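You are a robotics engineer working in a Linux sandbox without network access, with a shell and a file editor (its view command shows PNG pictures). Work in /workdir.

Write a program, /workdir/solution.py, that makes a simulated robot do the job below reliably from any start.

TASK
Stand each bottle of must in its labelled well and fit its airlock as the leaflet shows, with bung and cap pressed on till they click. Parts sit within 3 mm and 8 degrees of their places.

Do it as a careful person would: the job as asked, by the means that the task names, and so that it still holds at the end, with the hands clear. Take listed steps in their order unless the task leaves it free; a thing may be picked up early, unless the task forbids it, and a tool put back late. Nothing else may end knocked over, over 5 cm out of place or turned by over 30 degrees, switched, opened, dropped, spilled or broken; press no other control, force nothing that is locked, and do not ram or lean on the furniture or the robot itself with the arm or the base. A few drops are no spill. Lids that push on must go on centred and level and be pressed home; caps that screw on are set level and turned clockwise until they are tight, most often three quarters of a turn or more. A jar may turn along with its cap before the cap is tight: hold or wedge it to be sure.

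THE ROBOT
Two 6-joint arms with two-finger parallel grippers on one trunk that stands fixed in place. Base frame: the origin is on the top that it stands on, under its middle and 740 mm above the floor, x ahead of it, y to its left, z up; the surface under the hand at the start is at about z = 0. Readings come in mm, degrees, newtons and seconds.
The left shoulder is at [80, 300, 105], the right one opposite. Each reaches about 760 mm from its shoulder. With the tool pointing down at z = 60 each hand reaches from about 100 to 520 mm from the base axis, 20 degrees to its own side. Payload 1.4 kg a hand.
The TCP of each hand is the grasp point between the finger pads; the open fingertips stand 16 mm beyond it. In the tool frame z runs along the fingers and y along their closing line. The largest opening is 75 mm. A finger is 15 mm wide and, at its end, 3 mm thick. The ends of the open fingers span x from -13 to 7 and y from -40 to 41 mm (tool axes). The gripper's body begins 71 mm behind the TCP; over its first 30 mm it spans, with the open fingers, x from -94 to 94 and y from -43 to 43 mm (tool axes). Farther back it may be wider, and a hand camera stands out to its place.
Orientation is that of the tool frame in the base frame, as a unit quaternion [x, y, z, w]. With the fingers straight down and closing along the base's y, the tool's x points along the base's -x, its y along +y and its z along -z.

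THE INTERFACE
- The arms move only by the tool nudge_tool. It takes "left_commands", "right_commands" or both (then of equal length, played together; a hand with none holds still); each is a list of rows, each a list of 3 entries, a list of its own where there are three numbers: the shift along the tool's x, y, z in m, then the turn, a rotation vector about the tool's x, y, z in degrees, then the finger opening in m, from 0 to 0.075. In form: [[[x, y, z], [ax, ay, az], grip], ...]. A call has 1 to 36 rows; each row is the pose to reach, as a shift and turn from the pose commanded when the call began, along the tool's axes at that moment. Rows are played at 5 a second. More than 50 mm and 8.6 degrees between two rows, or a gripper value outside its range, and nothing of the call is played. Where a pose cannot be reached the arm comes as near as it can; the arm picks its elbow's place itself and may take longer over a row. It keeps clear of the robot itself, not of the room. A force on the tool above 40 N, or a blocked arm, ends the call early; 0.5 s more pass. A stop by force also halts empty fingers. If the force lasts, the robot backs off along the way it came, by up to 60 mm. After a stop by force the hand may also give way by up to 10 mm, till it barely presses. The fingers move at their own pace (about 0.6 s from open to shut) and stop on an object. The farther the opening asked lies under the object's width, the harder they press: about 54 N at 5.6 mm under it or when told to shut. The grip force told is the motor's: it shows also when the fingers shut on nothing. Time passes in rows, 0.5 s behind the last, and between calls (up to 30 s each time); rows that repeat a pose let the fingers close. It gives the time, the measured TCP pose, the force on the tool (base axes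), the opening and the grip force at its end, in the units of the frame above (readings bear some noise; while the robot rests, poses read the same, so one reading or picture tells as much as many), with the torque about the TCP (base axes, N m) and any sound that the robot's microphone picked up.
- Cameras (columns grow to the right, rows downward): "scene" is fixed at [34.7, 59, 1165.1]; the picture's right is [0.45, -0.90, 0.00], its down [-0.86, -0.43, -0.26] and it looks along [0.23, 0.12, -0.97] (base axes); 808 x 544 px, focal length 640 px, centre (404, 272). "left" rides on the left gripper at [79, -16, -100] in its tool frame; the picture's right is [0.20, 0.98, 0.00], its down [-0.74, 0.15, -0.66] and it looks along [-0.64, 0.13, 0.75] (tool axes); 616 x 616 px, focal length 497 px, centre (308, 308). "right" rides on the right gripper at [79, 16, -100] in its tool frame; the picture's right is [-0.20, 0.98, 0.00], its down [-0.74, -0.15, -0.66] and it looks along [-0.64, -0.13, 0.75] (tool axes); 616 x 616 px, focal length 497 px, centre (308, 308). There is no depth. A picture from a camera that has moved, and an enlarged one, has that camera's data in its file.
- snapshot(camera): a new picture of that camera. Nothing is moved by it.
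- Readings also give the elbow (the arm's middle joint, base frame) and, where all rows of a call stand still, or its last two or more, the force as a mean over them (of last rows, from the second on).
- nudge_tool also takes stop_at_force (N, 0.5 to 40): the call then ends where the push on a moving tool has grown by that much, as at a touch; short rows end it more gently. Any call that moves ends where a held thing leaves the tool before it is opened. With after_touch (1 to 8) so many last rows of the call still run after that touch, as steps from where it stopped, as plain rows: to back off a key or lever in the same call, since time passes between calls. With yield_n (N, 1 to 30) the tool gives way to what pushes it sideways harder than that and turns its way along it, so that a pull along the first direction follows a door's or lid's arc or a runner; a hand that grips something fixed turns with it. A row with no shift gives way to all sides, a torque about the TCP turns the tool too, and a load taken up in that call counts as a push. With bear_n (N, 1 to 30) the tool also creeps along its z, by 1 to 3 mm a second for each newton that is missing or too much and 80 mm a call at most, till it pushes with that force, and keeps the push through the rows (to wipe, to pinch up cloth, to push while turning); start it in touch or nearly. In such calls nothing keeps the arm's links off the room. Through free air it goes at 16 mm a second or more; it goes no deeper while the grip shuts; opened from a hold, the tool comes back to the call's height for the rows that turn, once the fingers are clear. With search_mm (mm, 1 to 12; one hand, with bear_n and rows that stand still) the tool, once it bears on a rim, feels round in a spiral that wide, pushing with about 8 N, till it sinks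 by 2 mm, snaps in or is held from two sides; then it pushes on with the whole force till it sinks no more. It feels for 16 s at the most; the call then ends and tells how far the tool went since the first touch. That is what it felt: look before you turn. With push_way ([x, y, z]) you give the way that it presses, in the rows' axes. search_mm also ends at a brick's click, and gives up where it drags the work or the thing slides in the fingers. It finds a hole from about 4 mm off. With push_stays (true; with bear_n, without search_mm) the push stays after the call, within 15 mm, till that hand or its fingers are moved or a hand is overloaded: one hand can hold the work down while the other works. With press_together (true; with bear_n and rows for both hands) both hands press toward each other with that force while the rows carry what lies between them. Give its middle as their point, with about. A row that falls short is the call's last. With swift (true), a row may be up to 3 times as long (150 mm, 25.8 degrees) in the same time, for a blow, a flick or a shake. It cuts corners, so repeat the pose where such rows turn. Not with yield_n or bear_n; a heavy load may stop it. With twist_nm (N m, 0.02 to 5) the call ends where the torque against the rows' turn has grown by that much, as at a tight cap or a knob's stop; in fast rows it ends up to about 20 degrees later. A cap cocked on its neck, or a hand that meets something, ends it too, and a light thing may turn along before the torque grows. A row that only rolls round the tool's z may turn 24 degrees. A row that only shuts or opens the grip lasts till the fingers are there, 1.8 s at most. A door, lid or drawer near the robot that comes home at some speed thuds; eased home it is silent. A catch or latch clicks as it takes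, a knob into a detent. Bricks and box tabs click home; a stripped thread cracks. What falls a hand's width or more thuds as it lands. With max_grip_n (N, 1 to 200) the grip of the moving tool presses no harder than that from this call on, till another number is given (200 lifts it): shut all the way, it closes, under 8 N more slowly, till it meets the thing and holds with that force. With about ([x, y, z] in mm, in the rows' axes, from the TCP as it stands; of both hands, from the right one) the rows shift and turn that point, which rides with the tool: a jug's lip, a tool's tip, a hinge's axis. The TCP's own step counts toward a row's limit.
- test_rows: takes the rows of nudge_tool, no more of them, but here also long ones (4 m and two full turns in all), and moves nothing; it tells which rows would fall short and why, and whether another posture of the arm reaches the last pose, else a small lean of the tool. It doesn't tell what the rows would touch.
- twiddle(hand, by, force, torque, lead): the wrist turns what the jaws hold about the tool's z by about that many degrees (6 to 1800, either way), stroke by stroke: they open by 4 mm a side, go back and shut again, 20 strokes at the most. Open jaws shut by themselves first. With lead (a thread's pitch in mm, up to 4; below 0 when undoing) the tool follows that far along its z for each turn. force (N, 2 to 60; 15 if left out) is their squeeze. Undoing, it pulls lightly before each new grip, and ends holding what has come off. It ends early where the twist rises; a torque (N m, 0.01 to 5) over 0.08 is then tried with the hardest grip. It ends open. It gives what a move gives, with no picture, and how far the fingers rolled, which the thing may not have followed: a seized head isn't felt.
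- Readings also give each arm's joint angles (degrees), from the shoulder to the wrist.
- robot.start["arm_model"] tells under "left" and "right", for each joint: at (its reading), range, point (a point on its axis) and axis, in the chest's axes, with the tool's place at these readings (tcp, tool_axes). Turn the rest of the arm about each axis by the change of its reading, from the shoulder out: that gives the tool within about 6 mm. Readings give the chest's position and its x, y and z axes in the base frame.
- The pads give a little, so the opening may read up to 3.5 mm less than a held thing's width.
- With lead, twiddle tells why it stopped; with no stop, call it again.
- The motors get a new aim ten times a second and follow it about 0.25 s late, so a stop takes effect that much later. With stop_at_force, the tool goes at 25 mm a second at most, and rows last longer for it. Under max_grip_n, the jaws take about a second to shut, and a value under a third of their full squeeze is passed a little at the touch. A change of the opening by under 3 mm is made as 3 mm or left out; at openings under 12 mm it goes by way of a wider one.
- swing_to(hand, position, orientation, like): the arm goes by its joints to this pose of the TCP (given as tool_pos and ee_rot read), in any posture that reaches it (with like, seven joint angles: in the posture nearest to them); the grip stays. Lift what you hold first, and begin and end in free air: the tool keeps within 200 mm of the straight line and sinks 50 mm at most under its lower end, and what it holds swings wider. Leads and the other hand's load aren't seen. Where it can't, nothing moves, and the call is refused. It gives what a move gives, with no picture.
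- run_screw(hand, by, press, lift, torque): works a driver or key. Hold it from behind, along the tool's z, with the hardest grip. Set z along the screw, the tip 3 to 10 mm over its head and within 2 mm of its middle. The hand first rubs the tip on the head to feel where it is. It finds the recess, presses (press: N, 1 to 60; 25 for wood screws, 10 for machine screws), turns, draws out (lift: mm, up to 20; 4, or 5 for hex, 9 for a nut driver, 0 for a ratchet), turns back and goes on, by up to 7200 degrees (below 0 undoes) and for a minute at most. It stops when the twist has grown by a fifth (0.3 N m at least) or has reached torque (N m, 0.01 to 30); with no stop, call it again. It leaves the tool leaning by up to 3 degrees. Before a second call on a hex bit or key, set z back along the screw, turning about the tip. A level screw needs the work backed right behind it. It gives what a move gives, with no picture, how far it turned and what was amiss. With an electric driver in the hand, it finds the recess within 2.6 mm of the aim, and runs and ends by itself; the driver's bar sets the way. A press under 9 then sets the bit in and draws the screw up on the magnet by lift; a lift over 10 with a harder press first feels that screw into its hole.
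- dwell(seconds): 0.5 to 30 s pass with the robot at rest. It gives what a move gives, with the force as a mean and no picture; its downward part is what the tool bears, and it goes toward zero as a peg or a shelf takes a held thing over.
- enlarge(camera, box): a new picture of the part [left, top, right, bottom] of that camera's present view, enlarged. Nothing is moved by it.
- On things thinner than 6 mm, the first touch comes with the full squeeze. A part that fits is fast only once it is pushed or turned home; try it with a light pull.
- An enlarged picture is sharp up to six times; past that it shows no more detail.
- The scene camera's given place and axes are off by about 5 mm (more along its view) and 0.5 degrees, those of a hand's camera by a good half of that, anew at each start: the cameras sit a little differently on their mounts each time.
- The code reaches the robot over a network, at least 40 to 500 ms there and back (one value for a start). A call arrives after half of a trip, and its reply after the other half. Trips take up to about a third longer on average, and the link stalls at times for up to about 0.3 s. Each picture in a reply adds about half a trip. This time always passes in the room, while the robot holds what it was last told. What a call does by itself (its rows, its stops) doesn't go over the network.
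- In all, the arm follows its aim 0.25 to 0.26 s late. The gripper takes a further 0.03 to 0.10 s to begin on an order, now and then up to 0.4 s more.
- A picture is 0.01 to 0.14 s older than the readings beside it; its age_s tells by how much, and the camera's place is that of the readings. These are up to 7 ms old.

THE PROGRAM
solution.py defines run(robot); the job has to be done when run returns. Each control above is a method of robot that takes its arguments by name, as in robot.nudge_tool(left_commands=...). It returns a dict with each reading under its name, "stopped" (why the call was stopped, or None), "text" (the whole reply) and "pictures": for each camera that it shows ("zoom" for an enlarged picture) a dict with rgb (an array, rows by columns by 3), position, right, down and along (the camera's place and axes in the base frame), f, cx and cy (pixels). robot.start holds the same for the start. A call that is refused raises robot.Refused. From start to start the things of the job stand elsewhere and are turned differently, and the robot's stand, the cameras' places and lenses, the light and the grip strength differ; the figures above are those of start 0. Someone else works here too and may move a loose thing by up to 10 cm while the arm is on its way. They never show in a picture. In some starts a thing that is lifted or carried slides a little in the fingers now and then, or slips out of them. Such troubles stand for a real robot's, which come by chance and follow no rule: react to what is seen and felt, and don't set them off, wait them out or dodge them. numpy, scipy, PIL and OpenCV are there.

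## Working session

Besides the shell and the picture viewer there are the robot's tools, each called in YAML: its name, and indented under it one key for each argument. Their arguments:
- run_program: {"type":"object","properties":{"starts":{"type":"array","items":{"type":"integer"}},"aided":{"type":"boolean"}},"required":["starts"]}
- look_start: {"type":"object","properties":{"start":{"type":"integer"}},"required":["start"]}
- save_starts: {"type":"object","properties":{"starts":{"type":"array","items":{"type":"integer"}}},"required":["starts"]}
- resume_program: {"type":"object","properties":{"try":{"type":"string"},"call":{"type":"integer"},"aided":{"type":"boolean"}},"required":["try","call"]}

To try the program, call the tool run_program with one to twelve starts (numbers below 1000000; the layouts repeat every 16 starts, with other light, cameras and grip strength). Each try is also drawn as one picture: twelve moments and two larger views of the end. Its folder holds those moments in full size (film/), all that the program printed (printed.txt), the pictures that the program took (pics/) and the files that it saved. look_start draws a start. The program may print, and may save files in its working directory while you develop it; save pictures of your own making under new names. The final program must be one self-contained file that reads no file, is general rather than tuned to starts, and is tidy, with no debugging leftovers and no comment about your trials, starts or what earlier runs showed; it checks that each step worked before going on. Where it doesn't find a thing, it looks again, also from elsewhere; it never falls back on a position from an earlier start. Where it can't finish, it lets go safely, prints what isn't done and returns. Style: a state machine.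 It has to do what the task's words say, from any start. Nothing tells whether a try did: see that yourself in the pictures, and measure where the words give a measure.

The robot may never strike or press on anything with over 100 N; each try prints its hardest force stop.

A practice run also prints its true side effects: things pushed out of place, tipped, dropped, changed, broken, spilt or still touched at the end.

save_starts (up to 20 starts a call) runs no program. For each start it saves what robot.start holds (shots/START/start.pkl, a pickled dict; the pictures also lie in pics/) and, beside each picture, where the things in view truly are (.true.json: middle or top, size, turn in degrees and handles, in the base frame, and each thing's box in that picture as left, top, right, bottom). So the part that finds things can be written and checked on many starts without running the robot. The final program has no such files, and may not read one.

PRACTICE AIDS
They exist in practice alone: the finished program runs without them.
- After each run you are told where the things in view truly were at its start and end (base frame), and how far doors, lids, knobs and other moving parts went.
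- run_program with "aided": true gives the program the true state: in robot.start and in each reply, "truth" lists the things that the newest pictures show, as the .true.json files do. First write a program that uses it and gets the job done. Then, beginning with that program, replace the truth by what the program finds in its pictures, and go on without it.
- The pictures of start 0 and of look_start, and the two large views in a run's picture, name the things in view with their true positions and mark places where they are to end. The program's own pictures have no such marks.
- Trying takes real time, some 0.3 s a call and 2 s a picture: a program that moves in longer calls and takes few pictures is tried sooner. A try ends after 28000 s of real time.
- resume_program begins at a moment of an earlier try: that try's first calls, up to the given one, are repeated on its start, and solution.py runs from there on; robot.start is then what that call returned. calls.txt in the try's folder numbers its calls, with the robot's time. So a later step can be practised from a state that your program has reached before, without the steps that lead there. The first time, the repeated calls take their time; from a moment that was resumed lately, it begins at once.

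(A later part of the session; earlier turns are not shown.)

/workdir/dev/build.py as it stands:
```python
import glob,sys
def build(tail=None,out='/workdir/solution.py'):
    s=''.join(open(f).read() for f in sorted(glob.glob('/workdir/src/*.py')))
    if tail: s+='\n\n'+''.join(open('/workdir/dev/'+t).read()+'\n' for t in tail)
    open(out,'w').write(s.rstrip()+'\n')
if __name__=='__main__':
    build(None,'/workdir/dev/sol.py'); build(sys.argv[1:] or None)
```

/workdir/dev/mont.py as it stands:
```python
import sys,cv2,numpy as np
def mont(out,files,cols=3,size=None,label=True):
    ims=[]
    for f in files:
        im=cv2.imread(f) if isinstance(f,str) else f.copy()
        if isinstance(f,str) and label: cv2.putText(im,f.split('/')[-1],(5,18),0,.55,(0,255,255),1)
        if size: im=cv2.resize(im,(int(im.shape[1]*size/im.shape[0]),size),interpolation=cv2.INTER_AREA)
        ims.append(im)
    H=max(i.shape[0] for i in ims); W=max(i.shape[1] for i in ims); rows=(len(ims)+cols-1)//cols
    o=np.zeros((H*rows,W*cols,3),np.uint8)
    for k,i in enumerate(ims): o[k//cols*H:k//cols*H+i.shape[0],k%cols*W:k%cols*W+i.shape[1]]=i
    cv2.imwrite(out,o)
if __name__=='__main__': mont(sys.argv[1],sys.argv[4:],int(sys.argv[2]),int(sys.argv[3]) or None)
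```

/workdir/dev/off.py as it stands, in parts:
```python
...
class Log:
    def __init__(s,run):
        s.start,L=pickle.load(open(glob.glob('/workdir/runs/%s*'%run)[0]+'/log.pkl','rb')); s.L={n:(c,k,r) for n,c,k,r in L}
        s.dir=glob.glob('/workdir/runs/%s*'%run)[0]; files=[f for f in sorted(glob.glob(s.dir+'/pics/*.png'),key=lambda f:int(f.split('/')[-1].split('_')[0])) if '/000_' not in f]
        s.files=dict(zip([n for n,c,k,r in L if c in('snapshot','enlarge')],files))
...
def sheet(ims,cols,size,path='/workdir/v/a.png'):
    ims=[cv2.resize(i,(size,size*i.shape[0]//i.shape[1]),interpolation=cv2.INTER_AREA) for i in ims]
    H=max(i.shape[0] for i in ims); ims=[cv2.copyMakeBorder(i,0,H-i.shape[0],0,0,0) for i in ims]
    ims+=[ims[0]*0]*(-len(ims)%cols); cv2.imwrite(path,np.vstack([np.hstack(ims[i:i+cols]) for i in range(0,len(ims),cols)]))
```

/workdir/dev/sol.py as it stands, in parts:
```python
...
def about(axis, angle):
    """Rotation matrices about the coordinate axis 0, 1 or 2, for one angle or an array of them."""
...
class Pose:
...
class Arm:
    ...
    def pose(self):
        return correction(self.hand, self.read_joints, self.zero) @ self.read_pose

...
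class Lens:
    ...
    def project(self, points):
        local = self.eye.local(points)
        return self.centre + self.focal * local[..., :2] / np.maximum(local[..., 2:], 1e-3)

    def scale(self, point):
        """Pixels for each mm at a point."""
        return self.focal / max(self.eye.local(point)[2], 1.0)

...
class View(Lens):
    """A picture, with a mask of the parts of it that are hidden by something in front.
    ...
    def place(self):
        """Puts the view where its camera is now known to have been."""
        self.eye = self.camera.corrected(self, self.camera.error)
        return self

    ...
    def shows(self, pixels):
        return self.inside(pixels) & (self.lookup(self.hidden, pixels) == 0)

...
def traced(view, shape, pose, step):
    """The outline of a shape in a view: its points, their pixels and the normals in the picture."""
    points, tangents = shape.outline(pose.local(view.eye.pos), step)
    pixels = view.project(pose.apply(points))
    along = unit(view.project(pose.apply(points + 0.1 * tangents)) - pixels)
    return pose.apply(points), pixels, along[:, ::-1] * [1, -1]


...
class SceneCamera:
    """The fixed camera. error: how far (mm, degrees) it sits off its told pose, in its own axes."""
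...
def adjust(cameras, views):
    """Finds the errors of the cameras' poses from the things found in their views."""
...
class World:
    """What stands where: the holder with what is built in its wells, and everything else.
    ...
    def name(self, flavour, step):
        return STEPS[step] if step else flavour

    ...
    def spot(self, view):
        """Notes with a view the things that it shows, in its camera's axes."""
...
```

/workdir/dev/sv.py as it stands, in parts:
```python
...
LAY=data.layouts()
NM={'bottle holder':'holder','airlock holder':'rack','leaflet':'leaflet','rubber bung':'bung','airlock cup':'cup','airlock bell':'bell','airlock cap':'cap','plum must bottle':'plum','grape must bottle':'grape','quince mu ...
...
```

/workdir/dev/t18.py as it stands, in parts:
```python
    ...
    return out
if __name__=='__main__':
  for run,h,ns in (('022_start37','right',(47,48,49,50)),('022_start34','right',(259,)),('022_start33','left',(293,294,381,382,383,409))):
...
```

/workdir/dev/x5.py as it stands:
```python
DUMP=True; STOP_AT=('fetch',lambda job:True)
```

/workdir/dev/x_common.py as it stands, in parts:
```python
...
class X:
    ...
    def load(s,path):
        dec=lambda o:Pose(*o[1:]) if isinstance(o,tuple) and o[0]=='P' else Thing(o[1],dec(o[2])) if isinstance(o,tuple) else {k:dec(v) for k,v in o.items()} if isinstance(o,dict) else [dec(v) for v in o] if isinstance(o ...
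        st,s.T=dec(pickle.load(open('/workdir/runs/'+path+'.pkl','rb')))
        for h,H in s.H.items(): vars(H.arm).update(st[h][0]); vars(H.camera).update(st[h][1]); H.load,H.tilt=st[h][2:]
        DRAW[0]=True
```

run_program:
  starts: [35]

```text
start 35: the program ran to its end; ended at 1193 s after 432 calls; force stops 0; side effects: none; picture: runs/029_start35/film.png
truly, at the start (base frame, mm): bottle holder middle [210.0, -116.0, 19.0], turned -176.0 degrees; plum must bottle middle [419.0, 28.0, 71.0], turned 172.0 degrees; airlock cup middle [307.0, -572.0, 32.0], turned -57.0 degrees; airlock bell middle [294.0, -285.0, 17.0], turned -17.0 degrees; grape must bottle middle [108.0, 68.0, 71.0], turned -48.0 degrees; airlock cup middle [397.0, -226.0, 32.0], turned 5.0 degrees; airlock bell middle [489.0, -302.0, 17.0], turned 69.0 degrees; quince must bottle middle [439.0, -107.0, 71.0], turned 8.0 degrees; airlock cup middle [135.0, -582.0, 32.0], turned 118.0 degrees; airlock bell middle [334.0, -413.0, 17.0], turned 142.0 degrees; rubber bung middle [163.0, -264.0, 14.0], turned -72.0 degrees; airlock cap middle [336.0, -225.0, 12.0], turned -70.0 degrees; rubber bung middle [518.0, 245.0, 14.0], turned -54.0 degrees; airlock cap middle [323.0, -714.0, 12.0], turned 101.0 degrees; rubber bung middle [445.0, 163.0, 14.0], turned 65.0 degrees; airlock cap middle [311.0, -352.0, 12.0], turned 93.0 degrees
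truly, at the end (base frame, mm): bottle holder middle [210.0, -116.0, 19.0], turned -176.0 degrees; plum must bottle middle [419.0, 28.0, 71.0], turned 172.0 degrees; airlock cup middle [307.0, -572.0, 32.0], turned -57.0 degrees; airlock bell middle [294.0, -285.0, 17.0], turned -17.0 degrees; grape must bottle middle [108.0, 68.0, 71.0], turned -48.0 degrees; airlock cup middle [397.0, -226.0, 32.0], turned 5.0 degrees; airlock bell middle [489.0, -302.0, 17.0], turned 69.0 degrees; quince must bottle middle [439.0, -107.0, 71.0], turned 8.0 degrees; airlock cup middle [135.0, -582.0, 32.0], turned 118.0 degrees; airlock bell middle [334.0, -413.0, 17.0], turned 142.0 degrees; rubber bung middle [163.0, -264.0, 14.0], turned -72.0 degrees; airlock cap middle [336.0, -225.0, 12.0], turned -70.0 degrees; rubber bung middle [518.0, 245.0, 14.0], turned -54.0 degrees; airlock cap middle [323.0, -714.0, 12.0], turned 101.0 degrees; rubber bung middle [445.0, 163.0, 14.0], turned 65.0 degrees; airlock cap middle [311.0, -352.0, 12.0], turned 93.0 degrees
Not done: the plum must lacks: place in its well, bung, cup, bell, cap; the grape must lacks: place in its well, bung, cup, bell, cap; the quince must lacks: place in its well, bung, cup, bell, cap
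```

```bash
cd /workdir && head -40 runs/029*/dev.txt | cut -c1-420; grep -c . runs/029*/dev.txt; grep PRINT runs/029*/dev.txt | cut -c1-150 | head -20; ls runs/029*/map | head -50 | tr '\n' ' '
```

```text
[2] STATE prepare t=0
[4]   calib True [ 4.91 -0.08 -0.89]
[7]   calib True [ 1.73 -0.79  3.2 ]
[8] STATE survey t=18
[15]   map + leaflet(623,-203)0.39 rack(405,-573)0.78 plum(386,-40)0.37 grape(83,-1)0.23 bung(133,-327)0.75 cup(277,-625)0.61 cup(109,-633)0.55 cup(360,-293)0.52 bell(260,-348)0.95 bell(301,-472)0.95 bell(452,-366)0.50 cap(295,-762)0.92 cap(278,-413)0.81 cap(301,-292)0.77 -  missing ['grape', 'quince', 'bung', 'holder']
[23]   map + bung(469,153)0.64 bung(400,77)0.62 cup~(275,-631)0.33 - cup(277,-625) missing ['grape', 'quince', 'holder']
[23] STATE explore t=31
[56] STATE calibrate t=155
[56]   ADJUST [ 0.  -1.6  4.   0.5 -0.4 -0.4] [-0.3  0.6 -0.7  3.7  1.4  2.3] [ 1.8  0.  -0.3  0.8 -0.4 -1.1] [16, 19, 3, 7, 2, 1, 4, 2, 3, 2, 1, 3, 4, 7, 5, 1]
[56]   ADJUST [ 0.1 -1.6  3.1  0.5 -0.4 -0.5] [-0.3  0.9  0.   2.6  1.4  2.2] [ 0.7  0.6 -0.6  0.9 -1.2 -2.1] [17, 19, 4, 8, 1, 2, 4, 6, 3, 3, 2, 3, 4, 7, 4, 1]
[57] STATE choose t=184
[64]   map + leaflet(683,-109)0.42 rack(437,-516)0.77 plum(412,30)0.44 grape(99,66)0.55 quince(407,-101)0.38 bung(440,170)0.94 bung(504,249)0.91 cup(393,-222)0.83 cup(134,-581)0.74 cup(308,-569)0.68 bell(290,-282)0.95 bell(333,-409)0.95 bell(486,-299)0.53 cap(308,-349)0.95 cap(325,-711)0.95 cap(332,-221)0.95 - leaflet(623,-203) rack(405,-573) plum(386,-40) grape(83,-1) bung(133,-327) bung(469,153) bung(400,77) cup(10
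[64] STATE search t=184
[66]   map +  -  missing ['bung', 'holder']
[70]   map +  -  missing ['bung', 'holder']
[79]   map +  -  missing ['bung', 'holder']
[82]   map +  -  missing ['bung', 'holder']
[84]   map + quince(434,-104)0.52 - quince(407,-101) missing ['bung', 'holder']
[85]   map +  -  missing ['bung', 'holder']
[86]   map +  -  missing ['bung', 'holder']
[95]   map +  -  missing ['bung', 'holder']
[99]   map + bung(166,-260)0.43 bell(490,-290)0.95 - bell(486,-299) missing ['holder']
[101]   map +  -  missing ['holder']
[102]   map +  -  missing ['holder']
[103]   map +  -  missing ['holder']
[113]   map +  -  missing ['holder']
[117]   map +  -  missing ['holder']
[118] STATE choose t=328
[125]   map +  -  missing ['holder']
[125] STATE search t=328
[127]   map +  -  missing ['holder']
[131]   map +  -  missing ['holder']
[139]   map +  -  missing ['holder']
[141]   map +  -  missing ['holder']
[143]   map +  -  missing ['holder']
[145]   map +  -  missing ['holder']
[149]   map +  -  missing ['holder']
[158]   map +  -  missing ['holder']
[161]   map +  -  missing ['holder']
[162]   map +  -  missing ['holder']
115
[432] PRINT Not done: the plum must lacks: place in its well, bung, cup, bell, cap; the grape must lacks: place in its well, bung, cup, bell, cap; the
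0015.jpg 0023.jpg 0064.jpg 0066.jpg 0070.jpg 0079.jpg 0082.jpg 0084.jpg 0085.jpg 0086.jpg 0095.jpg 0099.jpg 0101.jpg 0102.jpg 0103.jpg 0113.jpg 0117.jpg 0125.jpg 0127.jpg 0131.jpg 0139.jpg 0141.jpg 0143.jpg 0145.jpg 0149.jpg 0158.jpg 0161.jpg 0162.jpg 0163.jpg 0164.jpg 0173.jpg 0177.jpg 0185.jpg 0188.jpg 0190.jpg 0199.jpg 0202.jpg 0203.jpg 0204.jpg 0205.jpg 0215.jpg 0219.jpg 0221.jpg 0224.jpg 0227.jpg 0236.jpg 0240.jpg 0248.jpg 0250.jpg 0254.jpg 
```

```bash
cd /workdir && cat > dev/vw.py <<'E'
from off import *
import sv
from types import SimpleNamespace as NS
def dec(o): return Pose(*o[1:])
class HC(HandCamera):
    def __init__(s,h): s.arm=NS(hand=h); s.error=np.zeros(6)
def load_views(run):
    d=glob.glob('/workdir/runs/%s*'%run)[0]; cams={'scene':SceneCamera(None),'left':HC('left'),'right':HC('right')}; V=[]
    for r in pickle.load(open(d+'/views.pkl','rb')):
        f,c,size=r['optics']; v=View({'rgb':r['rgb'],'f':f,'cx':c[0]+.5,'cy':c[1]+.5},cams[r['src']],dec(r['told']),r['joints'])
        v.rgb=r['rgb'].astype(np.float32); v.hidden=np.unpackbits(r['hidden'])[:size[0]*size[1]].reshape(size[::-1]).copy(); v.src=r['src']; V.append(v.place())
    return list(cams.values()),V,int(d.split('start')[1])
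def pic(v,things=(),size=None,gain=1.2):
    im=np.clip(v.rgb[...,::-1]*gain,0,255).astype(np.uint8); im[v.hidden>0]=im[v.hidden>0]//4*3
    for t in things:
        px=traced(v,t.shape,t.pose,max(6/v.scale(t.pose.pos),.3))[1]
        for p in px[v.shows(px)]: cv2.circle(im,tuple(np.round(p*8).astype(int).tolist()),8,(0,255,0),-1,cv2.LINE_AA,3)
    if v.close: im=im[::-1,::-1].copy()
    for t in things:
        p=v.project(t.middle); p=v.size-p if v.close else p
        cv2.putText(im,'%s%.1f'%(t.name[:3],t.quality),(int(p[0]),int(p[1])),0,.9,(0,255,255),2)
    return im
def found(v): return [replace(t,pose=v.eye@t.pose) for t in v.found]
def truth(start):
    out=[]
    for u in sv.LAY[str(start%16)]:
        n=sv.NM[u['name']]; c=np.array(u['centre']); lying=c[2]<u['size'][2]/2-5
        out.append(NS(name=n,middle=c,yaw=u['yaw'],lying=lying,pose=Pose(c-[0,0,u['size'][2]/2],about(2,u['yaw']))))
    return out
if __name__=='__main__':
    cams,V,st=load_views(sys.argv[1]); W=World()
    if len(sys.argv)>2:
        for v in V: W.spot(v)
        adjust(cams,V)
    for v in V: W.spot(v)
    sheet([pic(v,found(v)) for v in V if v.close],5,380); sheet([pic(v,found(v)) for v in V if not v.close],1,1300,'/workdir/v/b.png')
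E
export OMP_NUM_THREADS=1 OPENBLAS_NUM_THREADS=1; time python3 dev/vw.py 029 1
```

```text
real	0m49.251s
user	0m48.333s
sys	0m0.842s
```

View /workdir/v/a.png

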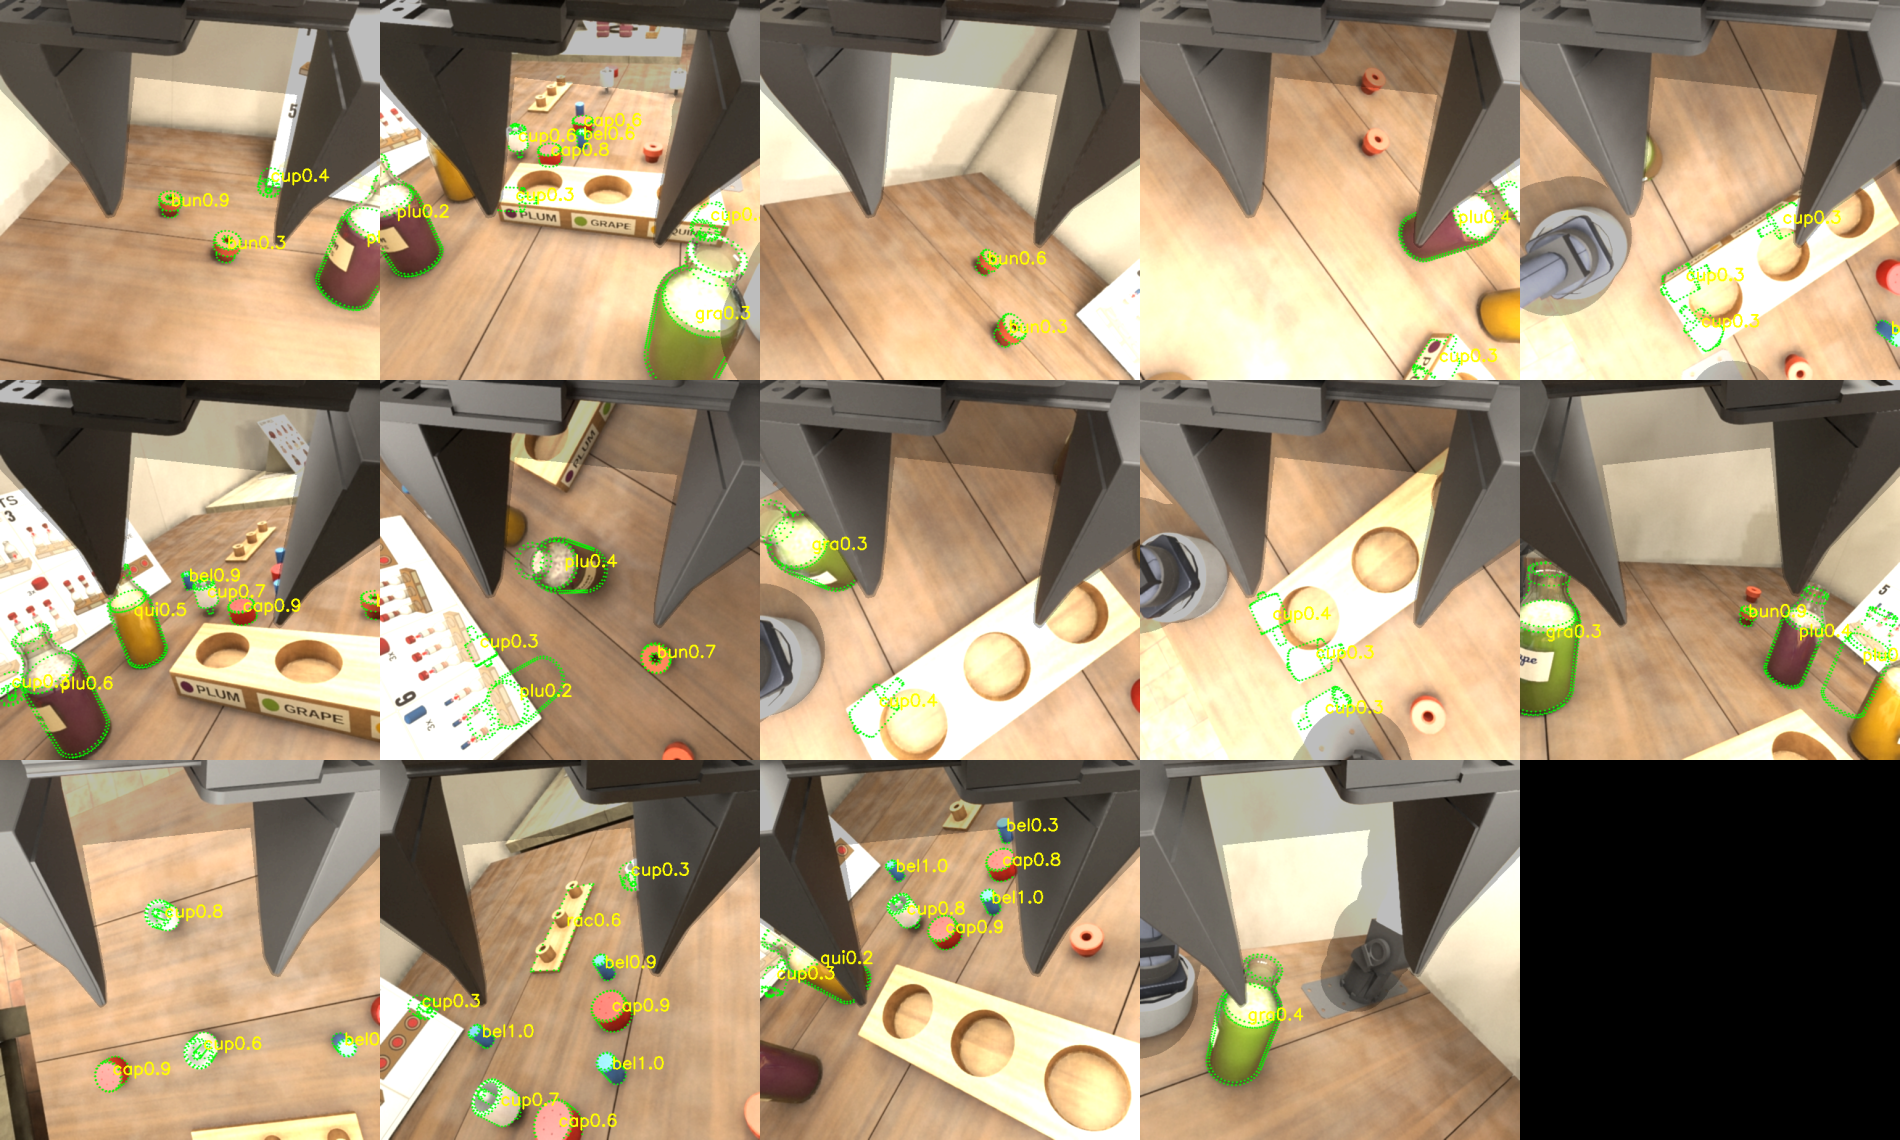

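View /workdir/v/b.png

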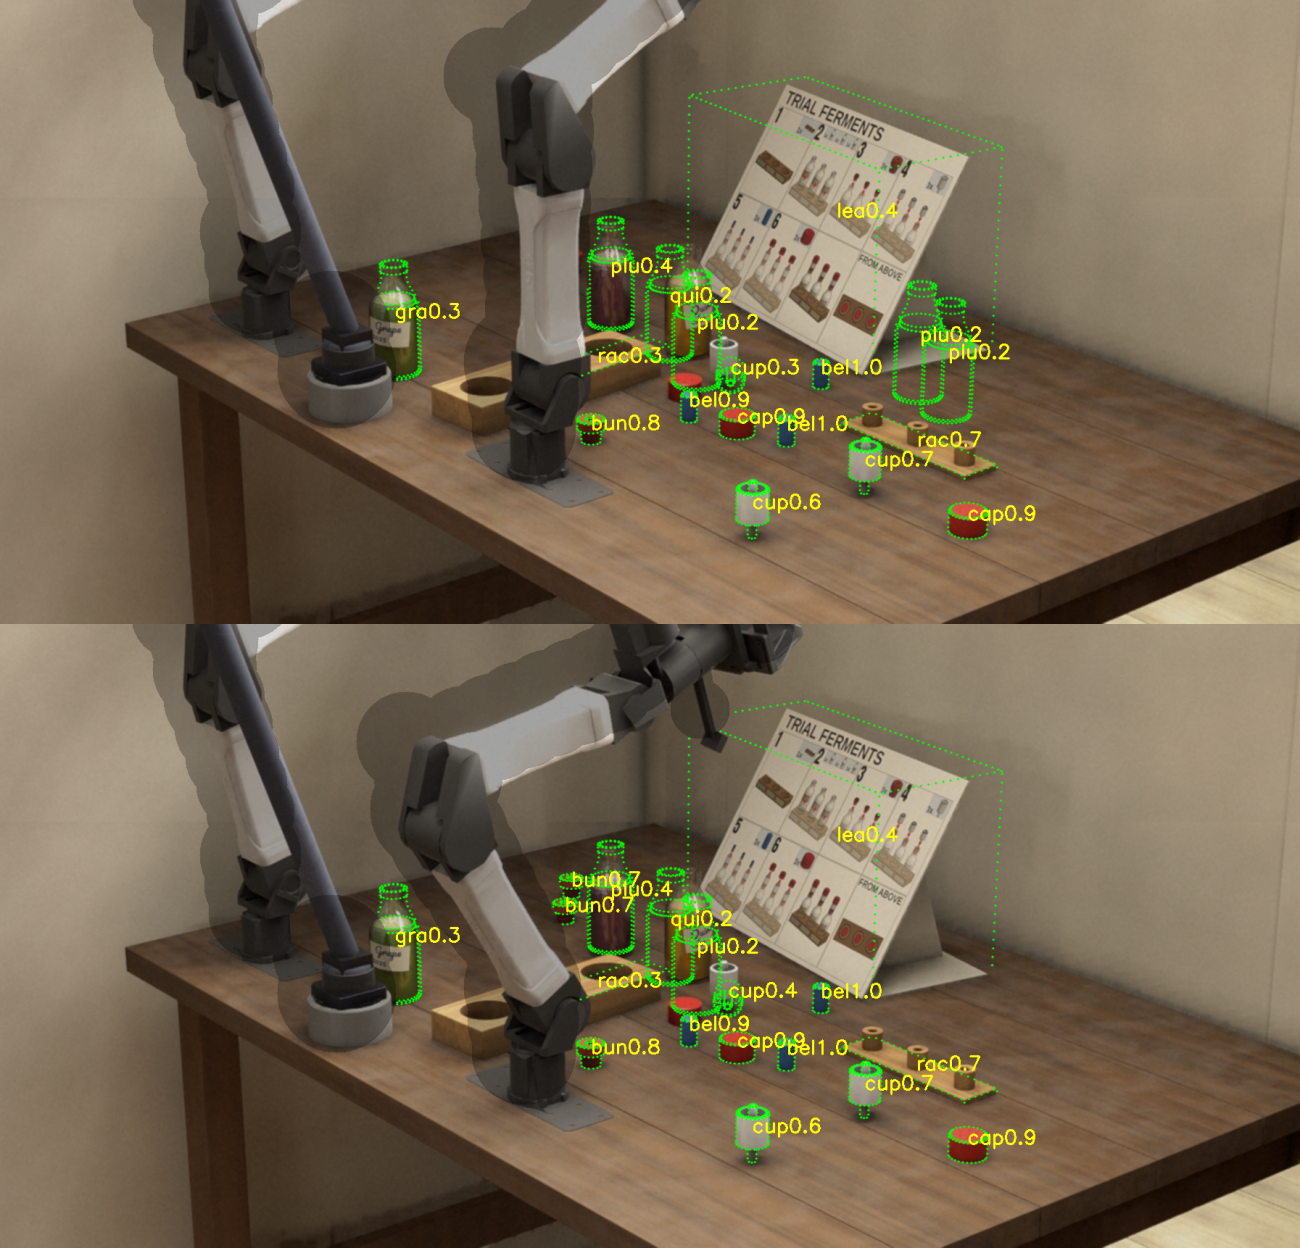

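```bash
cd /workdir && echo "DUMP=True; STOP_AT=('choose',lambda job:True)" > dev/x5.py && python3 dev/build.py devlog.py trace.py x5.py
```

```text
(no output)
```

run_program:
  starts: [131,118,121,164,117,104,106,110,111,112,103,114]

```text
start 131: the program crashed; ended at 25 s after 13 calls; force stops 0; side effects: none; picture: runs/030_start131/film.png
truly, at the start (base frame, mm): bottle holder middle [210.0, -116.0, 19.0], turned -176.0 degrees; plum must bottle middle [419.0, 28.0, 71.0], turned 172.0 degrees; airlock cup middle [307.0, -572.0, 32.0], turned -57.0 degrees; airlock bell middle [294.0, -285.0, 17.0], turned -17.0 degrees; grape must bottle middle [108.0, 68.0, 71.0], turned -48.0 degrees; airlock cup middle [397.0, -226.0, 32.0], turned 5.0 degrees; airlock bell middle [489.0, -302.0, 17.0], turned 69.0 degrees; quince must bottle middle [439.0, -107.0, 71.0], turned 8.0 degrees; airlock cup middle [135.0, -582.0, 32.0], turned 118.0 degrees; airlock bell middle [334.0, -413.0, 17.0], turned 142.0 degrees; rubber bung middle [163.0, -264.0, 14.0], turned -72.0 degrees; airlock cap middle [336.0, -225.0, 12.0], turned -70.0 degrees; rubber bung middle [518.0, 245.0, 14.0], turned -54.0 degrees; airlock cap middle [323.0, -714.0, 12.0], turned 101.0 degrees; rubber bung middle [445.0, 163.0, 14.0], turned 65.0 degrees; airlock cap middle [311.0, -352.0, 12.0], turned 93.0 degrees
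truly, at the end (base frame, mm): bottle holder middle [210.0, -116.0, 19.0], turned -176.0 degrees; plum must bottle middle [419.0, 28.0, 71.0], turned 172.0 degrees; airlock cup middle [307.0, -572.0, 32.0], turned -57.0 degrees; airlock bell middle [294.0, -285.0, 17.0], turned -17.0 degrees; grape must bottle middle [108.0, 68.0, 71.0], turned -48.0 degrees; airlock cup middle [397.0, -226.0, 32.0], turned 5.0 degrees; airlock bell middle [489.0, -302.0, 17.0], turned 69.0 degrees; quince must bottle middle [439.0, -107.0, 71.0], turned 8.0 degrees; airlock cup middle [135.0, -582.0, 32.0], turned 118.0 degrees; airlock bell middle [334.0, -413.0, 17.0], turned 142.0 degrees; rubber bung middle [163.0, -264.0, 14.0], turned -72.0 degrees; airlock cap middle [336.0, -225.0, 12.0], turned -70.0 degrees; airlock cap middle [323.0, -714.0, 12.0], turned 101.0 degrees; rubber bung middle [445.0, 163.0, 14.0], turned 65.0 degrees; airlock cap middle [311.0, -352.0, 12.0], turned 93.0 degrees
Traceback (most recent call last):
  File "solution.py", line 2689, in run
    job.run()
    ~~~~~~~^^
  File "solution.py", line 2228, in run
    state = state()
  File "solution.py", line 2622, in g
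    return f(self)
  File "solution.py", line 2325, in survey
    self.world.review(self.views[-1])
    ~~~~~~~~~~~~~~~~~^^^^^^^^^^^^^^^^
  File "solution.py", line 2612, in g
    r=f(self,*a,**k); note(self,r,*a,**k); return r
                      ~~~~^^^^^^^^^^^^^^^
  File "solution.py", line 2651, in _reviewed
    say('  map +',' '.join('%s%s(%d,%d)%.2f'%(t.name,'~'*int(t.lying),*t.middle[:2],t.quality) for t in new),'-',' '.join('%s(%d,%d)'%(n,*m[:2]) for n,m in gone),'missing',W.missing())
                                                                                                                                                                            ~~~~~~~~~^^
  File "solution.py", line 1639, in missing
    return names + ["holder"] * (self.holder is None or self.holder.quality < 0.55)
                   ~~~~~~~~~~~^~~~~~~~~~~~~~~~~~~~~~~~~~~~~~~~~~~~~~~~~~~~~~~~~~~~~
TypeError: can't multiply sequence by non-int of type 'numpy.bool'

start 118: the program crashed; ended at 20 s after 13 calls; force stops 0; side effects: none; picture: runs/030_start118/film.png
truly, at the start (base frame, mm): bottle holder middle [349.0, 186.0, 19.0], turned -87.0 degrees; plum must bottle middle [232.0, 389.0, 71.0], turned 149.0 degrees; airlock cup middle [217.0, 171.0, 32.0], turned -61.0 degrees; airlock bell middle [451.0, -2.0, 17.0], turned 128.0 degrees; grape must bottle middle [316.0, 641.0, 71.0], turned -174.0 degrees; airlock bell middle [191.0, -50.0, 17.0], turned -1.0 degrees; quince must bottle middle [200.0, 290.0, 71.0], turned -89.0 degrees; airlock bell middle [495.0, -268.0, 17.0], turned 98.0 degrees; rubber bung middle [507.0, 647.0, 14.0], turned 67.0 degrees; airlock cap middle [173.0, -281.0, 12.0], turned 92.0 degrees; rubber bung middle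 [469.0, 254.0, 14.0], turned 136.0 degrees; airlock cap middle [454.0, -169.0, 12.0], turned -105.0 degrees; rubber bung middle [92.0, 563.0, 14.0], turned -135.0 degrees; airlock cap middle [118.0, 5.0, 12.0], turned -103.0 degrees; airlock holder middle [357.0, -92.0, 15.0], turned -72.0 degrees; leaflet middle [653.0, 267.0, 133.0], turned -95.0 degrees
truly, at the end (base frame, mm): bottle holder middle [349.0, 186.0, 19.0], turned -87.0 degrees; plum must bottle middle [232.0, 389.0, 71.0], turned 149.0 degrees; airlock cup middle [217.0, 171.0, 32.0], turned -61.0 degrees; grape must bottle middle [316.0, 641.0, 71.0], turned -174.0 degrees; airlock cup middle [604.0, 7.0, 32.0], turned 151.0 degrees; airlock bell middle [191.0, -50.0, 17.0], turned -1.0 degrees; quince must bottle middle [200.0, 290.0, 71.0], turned -89.0 degrees; airlock cup middle [355.0, -125.0, 40.0], turned 46.0 degrees; airlock bell middle [495.0, -268.0, 17.0], turned 98.0 degrees; rubber bung middle [507.0, 647.0, 14.0], turned 67.0 degrees; airlock cap middle [173.0, -281.0, 12.0], turned 92.0 degrees; airlock cap middle [454.0, -169.0, 12.0], turned -105.0 degrees; airlock cap middle [118.0, 5.0, 12.0], turned -103.0 degrees
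Traceback (most recent call last):
  File "solution.py", line 2689, in run
    job.run()
    ~~~~~~~^^
  File "solution.py", line 2228, in run
    state = state()
  File "solution.py", line 2622, in g
    return f(self)
  File "solution.py", line 2325, in survey
    self.world.review(self.views[-1])
    ~~~~~~~~~~~~~~~~~^^^^^^^^^^^^^^^^
  File "solution.py", line 2612, in g
    r=f(self,*a,**k); note(self,r,*a,**k); return r
                      ~~~~^^^^^^^^^^^^^^^
  File "solution.py", line 2651, in _reviewed
    say('  map +',' '.join('%s%s(%d,%d)%.2f'%(t.name,'~'*int(t.lying),*t.middle[:2],t.quality) for t in new),'-',' '.join('%s(%d,%d)'%(n,*m[:2]) for n,m in gone),'missing',W.missing())
                                                                                                                                                                            ~~~~~~~~~^^
  File "solution.py", line 1639, in missing
    return names + ["holder"] * (self.holder is None or self.holder.quality < 0.55)
                   ~~~~~~~~~~~^~~~~~~~~~~~~~~~~~~~~~~~~~~~~~~~~~~~~~~~~~~~~~~~~~~~~
TypeError: can't multiply sequence by non-int of type 'numpy.bool'

start 121: the program crashed; ended at 29 s after 18 calls; force stops 0; side effects: none; picture: runs/030_start121/film.png
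truly, at the start (base frame, mm): bottle holder middle [301.0, 77.0, 19.0], turned 72.0 degrees; plum must bottle middle [428.0, 436.0, 71.0], turned 16.0 degrees; airlock bell middle [434.0, -14.0, 17.0], turned 76.0 degrees; grape must bottle middle [179.0, 319.0, 71.0], turned 89.0 degrees; airlock cup middle [626.0, -254.0, 32.0], turned -172.0 degrees; airlock bell middle [347.0, -218.0, 17.0], turned 135.0 degrees; quince must bottle middle [456.0, 63.0, 71.0], turned 168.0 degrees; airlock bell middle [371.0, -469.0, 17.0], turned 121.0 degrees; rubber bung middle [138.0, -8.0, 14.0], turned 8.0 degrees; airlock cap middle [187.0, -298.0, 12.0], turned -16.0 degrees; rubber bung middle [275.0, 404.0, 14.0], turned -89.0 degrees; airlock cap middle [256.0, -215.0, 12.0], turned -24.0 degrees; rubber bung middle [372.0, 303.0, 14.0], turned 138.0 degrees; airlock cap middle [256.0, -302.0, 12.0], turned -122.0 degrees; airlock holder middle [440.0, -320.0, 15.0], turned -90.0 degrees; leaflet middle [675.0, 29.0, 133.0], turned -88.0 degrees
truly, at the end (base frame, mm): bottle holder middle [301.0, 77.0, 19.0], turned 72.0 degrees; plum must bottle middle [428.0, 436.0, 71.0], turned 16.0 degrees; airlock cup middle [386.0, -152.0, 32.0], turned 125.0 degrees; grape must bottle middle [179.0, 319.0, 71.0], turned 89.0 degrees; airlock cup middle [626.0, -254.0, 32.0], turned -172.0 degrees; airlock bell middle [347.0, -218.0, 17.0], turned 135.0 degrees; quince must bottle middle [456.0, 63.0, 71.0], turned 168.0 degrees; airlock cup middle [449.0, -104.0, 32.0], turned -152.0 degrees; airlock bell middle [371.0, -469.0, 17.0], turned 121.0 degrees; rubber bung middle [138.0, -8.0, 14.0], turned 8.0 degrees; airlock cap middle [187.0, -298.0, 12.0], turned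 -16.0 degrees; rubber bung middle [275.0, 404.0, 14.0], turned -89.0 degrees; airlock cap middle [256.0, -215.0, 12.0], turned -24.0 degrees; rubber bung middle [372.0, 303.0, 14.0], turned 138.0 degrees; airlock cap middle [256.0, -302.0, 12.0], turned -122.0 degrees
Traceback (most recent call last):
  File "solution.py", line 2689, in run
    job.run()
    ~~~~~~~^^
  File "solution.py", line 2228, in run
    state = state()
  File "solution.py", line 2622, in g
    return f(self)
  File "solution.py", line 2325, in survey
    self.world.review(self.views[-1])
    ~~~~~~~~~~~~~~~~~^^^^^^^^^^^^^^^^
  File "solution.py", line 2612, in g
    r=f(self,*a,**k); note(self,r,*a,**k); return r
                      ~~~~^^^^^^^^^^^^^^^
  File "solution.py", line 2651, in _reviewed
    say('  map +',' '.join('%s%s(%d,%d)%.2f'%(t.name,'~'*int(t.lying),*t.middle[:2],t.quality) for t in new),'-',' '.join('%s(%d,%d)'%(n,*m[:2]) for n,m in gone),'missing',W.missing())
                                                                                                                                                                            ~~~~~~~~~^^
  File "solution.py", line 1639, in missing
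    return names + ["holder"] * (self.holder is None or self.holder.quality < 0.55)
                   ~~~~~~~~~~~^~~~~~~~~~~~~~~~~~~~~~~~~~~~~~~~~~~~~~~~~~~~~~~~~~~~~
TypeError: can't multiply sequence by non-int of type 'numpy.bool'

start 164: the program ran to its end; ended at 140 s after 49 calls; force stops 0; side effects: none; picture: runs/030_start164/film.png
truly, at the start (base frame, mm): bottle holder middle [297.0, -27.0, 19.0], turned -107.0 degrees; plum must bottle middle [232.0, 211.0, 71.0], turned 97.0 degrees; airlock cup middle [478.0, -113.0, 32.0], turned 59.0 degrees; airlock bell middle [152.0, -125.0, 17.0], turned -94.0 degrees; grape must bottle middle [323.0, 241.0, 71.0], turned 79.0 degrees; airlock cup middle [466.0, -218.0, 32.0], turned 42.0 degrees; airlock bell middle [358.0, -307.0, 17.0], turned 6.0 degrees; quince must bottle middle [438.0, 397.0, 71.0], turned 154.0 degrees; airlock cup middle [173.0, -527.0, 32.0], turned 143.0 degrees; airlock bell middle [193.0, -404.0, 17.0], turned 116.0 degrees; rubber bung middle [474.0, 60.0, 14.0], turned -102.0 degrees; airlock cap middle [330.0, -514.0, 12.0], turned -140.0 degrees; rubber bung middle [286.0, 425.0, 14.0], turned 39.0 degrees; airlock cap middle [271.0, -375.0, 12.0], turned 176.0 degrees; rubber bung middle [528.0, 205.0, 14.0], turned -176.0 degrees; airlock cap middle [407.0, -527.0, 12.0], turned 30.0 degrees
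truly, at the end (base frame, mm): bottle holder middle [297.0, -27.0, 19.0], turned -107.0 degrees; plum must bottle middle [232.0, 211.0, 71.0], turned 97.0 degrees; airlock cup middle [478.0, -113.0, 32.0], turned 59.0 degrees; grape must bottle middle [323.0, 241.0, 71.0], turned 79.0 degrees; airlock cup middle [466.0, -218.0, 32.0], turned 42.0 degrees; airlock bell middle [358.0, -307.0, 17.0], turned 6.0 degrees; quince must bottle middle [438.0, 397.0, 71.0], turned 154.0 degrees; airlock cup middle [173.0, -527.0, 32.0], turned 143.0 degrees; airlock bell middle [193.0, -404.0, 17.0], turned 116.0 degrees; airlock cap middle [330.0, -514.0, 12.0], turned -140.0 degrees; rubber bung middle [286.0, 425.0, 14.0], turned 39.0 degrees; airlock cap middle [271.0, -375.0, 12.0], turned 176.0 degrees; rubber bung middle [528.0, 205.0, 14.0], turned -176.0 degrees; airlock cap middle [407.0, -527.0, 12.0], turned 30.0 degrees; airlock holder middle [440.0, -370.0, 15.0], turned -90.0 degrees

start 117: the program crashed; ended at 20 s after 13 calls; force stops 0; side effects: none; picture: runs/030_start117/film.png
truly, at the start (base frame, mm): bottle holder middle [256.0, -52.0, 19.0], turned -20.0 degrees; plum must bottle middle [207.0, 289.0, 71.0], turned 127.0 degrees; airlock cup middle [236.0, -277.0, 32.0], turned 98.0 degrees; airlock bell middle [276.0, -183.0, 17.0], turned -92.0 degrees; grape must bottle middle [443.0, 400.0, 71.0], turned -159.0 degrees; airlock cup middle [208.0, -399.0, 32.0], turned -6.0 degrees; airlock bell middle [544.0, -444.0, 17.0], turned -109.0 degrees; quince must bottle middle [197.0, 110.0, 71.0], turned 112.0 degrees; airlock cup middle [150.0, -275.0, 32.0], turned 118.0 degrees; airlock bell middle [318.0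, -234.0, 17.0], turned -7.0 degrees; rubber bung middle [403.0, 198.0, 14.0], turned 34.0 degrees; airlock cap middle [286.0, -535.0, 12.0], turned -93.0 degrees; rubber bung middle [317.0, 132.0, 14.0], turned -2.0 degrees; airlock cap middle [305.0, -453.0, 12.0], turned 156.0 degrees; airlock cap middle [351.0, -357.0, 12.0], turned 36.0 degrees; airlock holder middle [440.0, -320.0, 15.0], turned -90.0 degrees
truly, at the end (base frame, mm): bottle holder middle [256.0, -52.0, 19.0], turned -20.0 degrees; plum must bottle middle [207.0, 289.0, 71.0], turned 127.0 degrees; airlock cup middle [236.0, -277.0, 32.0], turned 98.0 degrees; airlock bell middle [276.0, -183.0, 17.0], turned -92.0 degrees; grape must bottle middle [443.0, 400.0, 71.0], turned -159.0 degrees; airlock cup middle [208.0, -399.0, 32.0], turned -6.0 degrees; airlock bell middle [544.0, -444.0, 17.0], turned -109.0 degrees; quince must bottle middle [197.0, 110.0, 71.0], turned 112.0 degrees; airlock cup middle [150.0, -275.0, 32.0], turned 118.0 degrees; airlock bell middle [318.0, -234.0, 17.0], turned -7.0 degrees; airlock cap middle [286.0, -535.0, 12.0], turned -93.0 degrees; rubber bung middle [317.0, 132.0, 14.0], turned -2.0 degrees; airlock cap middle [305.0, -453.0, 12.0], turned 156.0 degrees; airlock cap middle [351.0, -357.0, 12.0], turned 36.0 degrees
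Traceback (most recent call last):
  File "solution.py", line 2689, in run
    job.run()
    ~~~~~~~^^
  File "solution.py", line 2228, in run
    state = state()
  File "solution.py", line 2622, in g
    return f(self)
  File "solution.py", line 2325, in survey
    self.world.review(self.views[-1])
    ~~~~~~~~~~~~~~~~~^^^^^^^^^^^^^^^^
  File "solution.py", line 2612, in g
    r=f(self,*a,**k); note(self,r,*a,**k); return r
                      ~~~~^^^^^^^^^^^^^^^
  File "solution.py", line 2651, in _reviewed
    say('  map +',' '.join('%s%s(%d,%d)%.2f'%(t.name,'~'*int(t.lying),*t.middle[:2],t.quality) for t in new),'-',' '.join('%s(%d,%d)'%(n,*m[:2]) for n,m in gone),'missing',W.missing())
                                                                                                                                                                            ~~~~~~~~~^^
  File "solution.py", line 1639, in missing
    return names + ["holder"] * (self.holder is None or self.holder.quality < 0.55)
                   ~~~~~~~~~~~^~~~~~~~~~~~~~~~~~~~~~~~~~~~~~~~~~~~~~~~~~~~~~~~~~~~~
TypeError: can't multiply sequence by non-int of type 'numpy.bool'

start 104: the program crashed; ended at 17 s after 18 calls; force stops 0; side effects: none; picture: runs/030_start104/film.png
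truly, at the start (base frame, mm): bottle holder middle [168.0, 0.0, 19.0], turned 85.0 degrees; plum must bottle middle [377.0, 227.0, 71.0], turned -60.0 degrees; airlock cup middle [559.0, -285.0, 32.0], turned 109.0 degrees; airlock bell middle [382.0, -178.0, 17.0], turned 42.0 degrees; grape must bottle middle [443.0, 29.0, 71.0], turned -133.0 degrees; airlock cup middle [501.0, -53.0, 32.0], turned 96.0 degrees; airlock bell middle [271.0, -116.0, 17.0], turned 46.0 degrees; quince must bottle middle [313.0, 60.0, 71.0], turned 154.0 degrees; airlock cup middle [503.0, -267.0, 17.0], turned 142.0 degrees; airlock bell middle [529.0, -468.0, 17.0], turned -164.0 degrees; rubber bung middle [66.0, 77.0, 14.0], turned -54.0 degrees; airlock cap middle [358.0, -509.0, 12.0], turned -51.0 degrees; rubber bung middle [369.0, 145.0, 14.0], turned -62.0 degrees; airlock cap middle [243.0, -245.0, 12.0], turned -67.0 degrees; rubber bung middle [161.0, 226.0, 14.0], turned 173.0 degrees; airlock cap middle [245.0, -497.0, 12.0], turned 53.0 degrees
truly, at the end (base frame, mm): bottle holder middle [168.0, 0.0, 19.0], turned 85.0 degrees; plum must bottle middle [377.0, 227.0, 71.0], turned -60.0 degrees; airlock cup middle [559.0, -285.0, 32.0], turned 109.0 degrees; airlock bell middle [382.0, -178.0, 17.0], turned 42.0 degrees; grape must bottle middle [443.0, 29.0, 71.0], turned -133.0 degrees; airlock cup middle [501.0, -53.0, 32.0], turned 96.0 degrees; airlock bell middle [271.0, -116.0, 17.0], turned 46.0 degrees; quince must bottle middle [313.0, 60.0, 71.0], turned 154.0 degrees; airlock cup middle [503.0, -267.0, 17.0], turned 142.0 degrees; airlock bell middle [529.0, -468.0, 17.0], turned -164.0 degrees; rubber bung middle [66.0, 77.0, 14.0], turned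 -54.0 degrees; airlock cap middle [358.0, -509.0, 12.0], turned -51.0 degrees; rubber bung middle [369.0, 145.0, 14.0], turned -62.0 degrees; airlock cap middle [243.0, -245.0, 12.0], turned -67.0 degrees; rubber bung middle [161.0, 226.0, 14.0], turned 173.0 degrees; airlock cap middle [245.0, -497.0, 12.0], turned 53.0 degrees
Traceback (most recent call last):
  File "solution.py", line 2689, in run
    job.run()
    ~~~~~~~^^
  File "solution.py", line 2228, in run
    state = state()
  File "solution.py", line 2622, in g
    return f(self)
  File "solution.py", line 2325, in survey
    self.world.review(self.views[-1])
    ~~~~~~~~~~~~~~~~~^^^^^^^^^^^^^^^^
  File "solution.py", line 2612, in g
    r=f(self,*a,**k); note(self,r,*a,**k); return r
                      ~~~~^^^^^^^^^^^^^^^
  File "solution.py", line 2651, in _reviewed
    say('  map +',' '.join('%s%s(%d,%d)%.2f'%(t.name,'~'*int(t.lying),*t.middle[:2],t.quality) for t in new),'-',' '.join('%s(%d,%d)'%(n,*m[:2]) for n,m in gone),'missing',W.missing())
                                                                                                                                                                            ~~~~~~~~~^^
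  File "solution.py", line 1639, in missing
    return names + ["holder"] * (self.holder is None or self.holder.quality < 0.55)
                   ~~~~~~~~~~~^~~~~~~~~~~~~~~~~~~~~~~~~~~~~~~~~~~~~~~~~~~~~~~~~~~~~
TypeError: can't multiply sequence by non-int of type 'numpy.bool'

start 106: the program crashed; ended at 17 s after 15 calls; force stops 0; side effects: none; picture: runs/030_start106/film.png
truly, at the start (base frame, mm): bottle holder middle [307.0, 204.0, 19.0], turned -89.0 degrees; plum must bottle middle [575.0, 485.0, 71.0], turned 37.0 degrees; airlock cup middle [537.0, -158.0, 32.0], turned 41.0 degrees; airlock bell middle [160.0, 24.0, 17.0], turned -172.0 degrees; grape must bottle middle [177.0, 417.0, 71.0], turned -58.0 degrees; airlock cup middle [161.0, -46.0, 32.0], turned -123.0 degrees; airlock bell middle [471.0, 172.0, 17.0], turned -129.0 degrees; quince must bottle middle [301.0, 561.0, 71.0], turned -50.0 degrees; airlock cup middle [535.0, -264.0, 32.0], turned 49.0 degrees; airlock bell middle [331.0, -30.0, 17.0], turned -142.0 degrees; rubber bung middle [186.0, 167.0, 14.0], turned -108.0 degrees; airlock cap middle [413.0, 142.0, 12.0], turned 73.0 degrees; rubber bung middle [402.0, 461.0, 14.0], turned -40.0 degrees; airlock cap middle [434.0, 65.0, 12.0], turned 87.0 degrees; rubber bung middle [121.0, 497.0, 14.0], turned -165.0 degrees; airlock cap middle [279.0, -125.0, 12.0], turned 7.0 degrees
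truly, at the end (base frame, mm): bottle holder middle [307.0, 204.0, 19.0], turned -89.0 degrees; plum must bottle middle [575.0, 485.0, 71.0], turned 37.0 degrees; airlock cup middle [537.0, -158.0, 32.0], turned 41.0 degrees; airlock bell middle [160.0, 24.0, 17.0], turned -172.0 degrees; grape must bottle middle [177.0, 417.0, 71.0], turned -58.0 degrees; airlock cup middle [161.0, -46.0, 32.0], turned -123.0 degrees; airlock bell middle [471.0, 172.0, 17.0], turned -129.0 degrees; quince must bottle middle [301.0, 561.0, 71.0], turned -50.0 degrees; airlock cup middle [535.0, -264.0, 32.0], turned 49.0 degrees; airlock bell middle [331.0, -30.0, 17.0], turned -142.0 degrees; rubber bung middle [186.0, 167.0, 14.0], turned -108.0 degrees; airlock cap middle [413.0, 142.0, 12.0], turned 73.0 degrees; rubber bung middle [402.0, 461.0, 14.0], turned -40.0 degrees; airlock cap middle [434.0, 65.0, 12.0], turned 87.0 degrees; rubber bung middle [121.0, 497.0, 14.0], turned -165.0 degrees; airlock cap middle [279.0, -125.0, 12.0], turned 7.0 degrees
Traceback (most recent call last):
  File "solution.py", line 2689, in run
    job.run()
    ~~~~~~~^^
  File "solution.py", line 2228, in run
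    state = state()
  File "solution.py", line 2622, in g
    return f(self)
  File "solution.py", line 2325, in survey
    self.world.review(self.views[-1])
    ~~~~~~~~~~~~~~~~~^^^^^^^^^^^^^^^^
  File "solution.py", line 2612, in g
    r=f(self,*a,**k); note(self,r,*a,**k); return r
                      ~~~~^^^^^^^^^^^^^^^
  File "solution.py", line 2651, in _reviewed
    say('  map +',' '.join('%s%s(%d,%d)%.2f'%(t.name,'~'*int(t.lying),*t.middle[:2],t.quality) for t in new),'-',' '.join('%s(%d,%d)'%(n,*m[:2]) for n,m in gone),'missing',W.missing())
                                                                                                                                                                            ~~~~~~~~~^^
  File "solution.py", line 1639, in missing
    return names + ["holder"] * (self.holder is None or self.holder.quality < 0.55)
                   ~~~~~~~~~~~^~~~~~~~~~~~~~~~~~~~~~~~~~~~~~~~~~~~~~~~~~~~~~~~~~~~~
TypeError: can't multiply sequence by non-int of type 'numpy.bool'

start 110: the program crashed; ended at 18 s after 14 calls; force stops 0; side effects: none; picture: runs/030_start110/film.png
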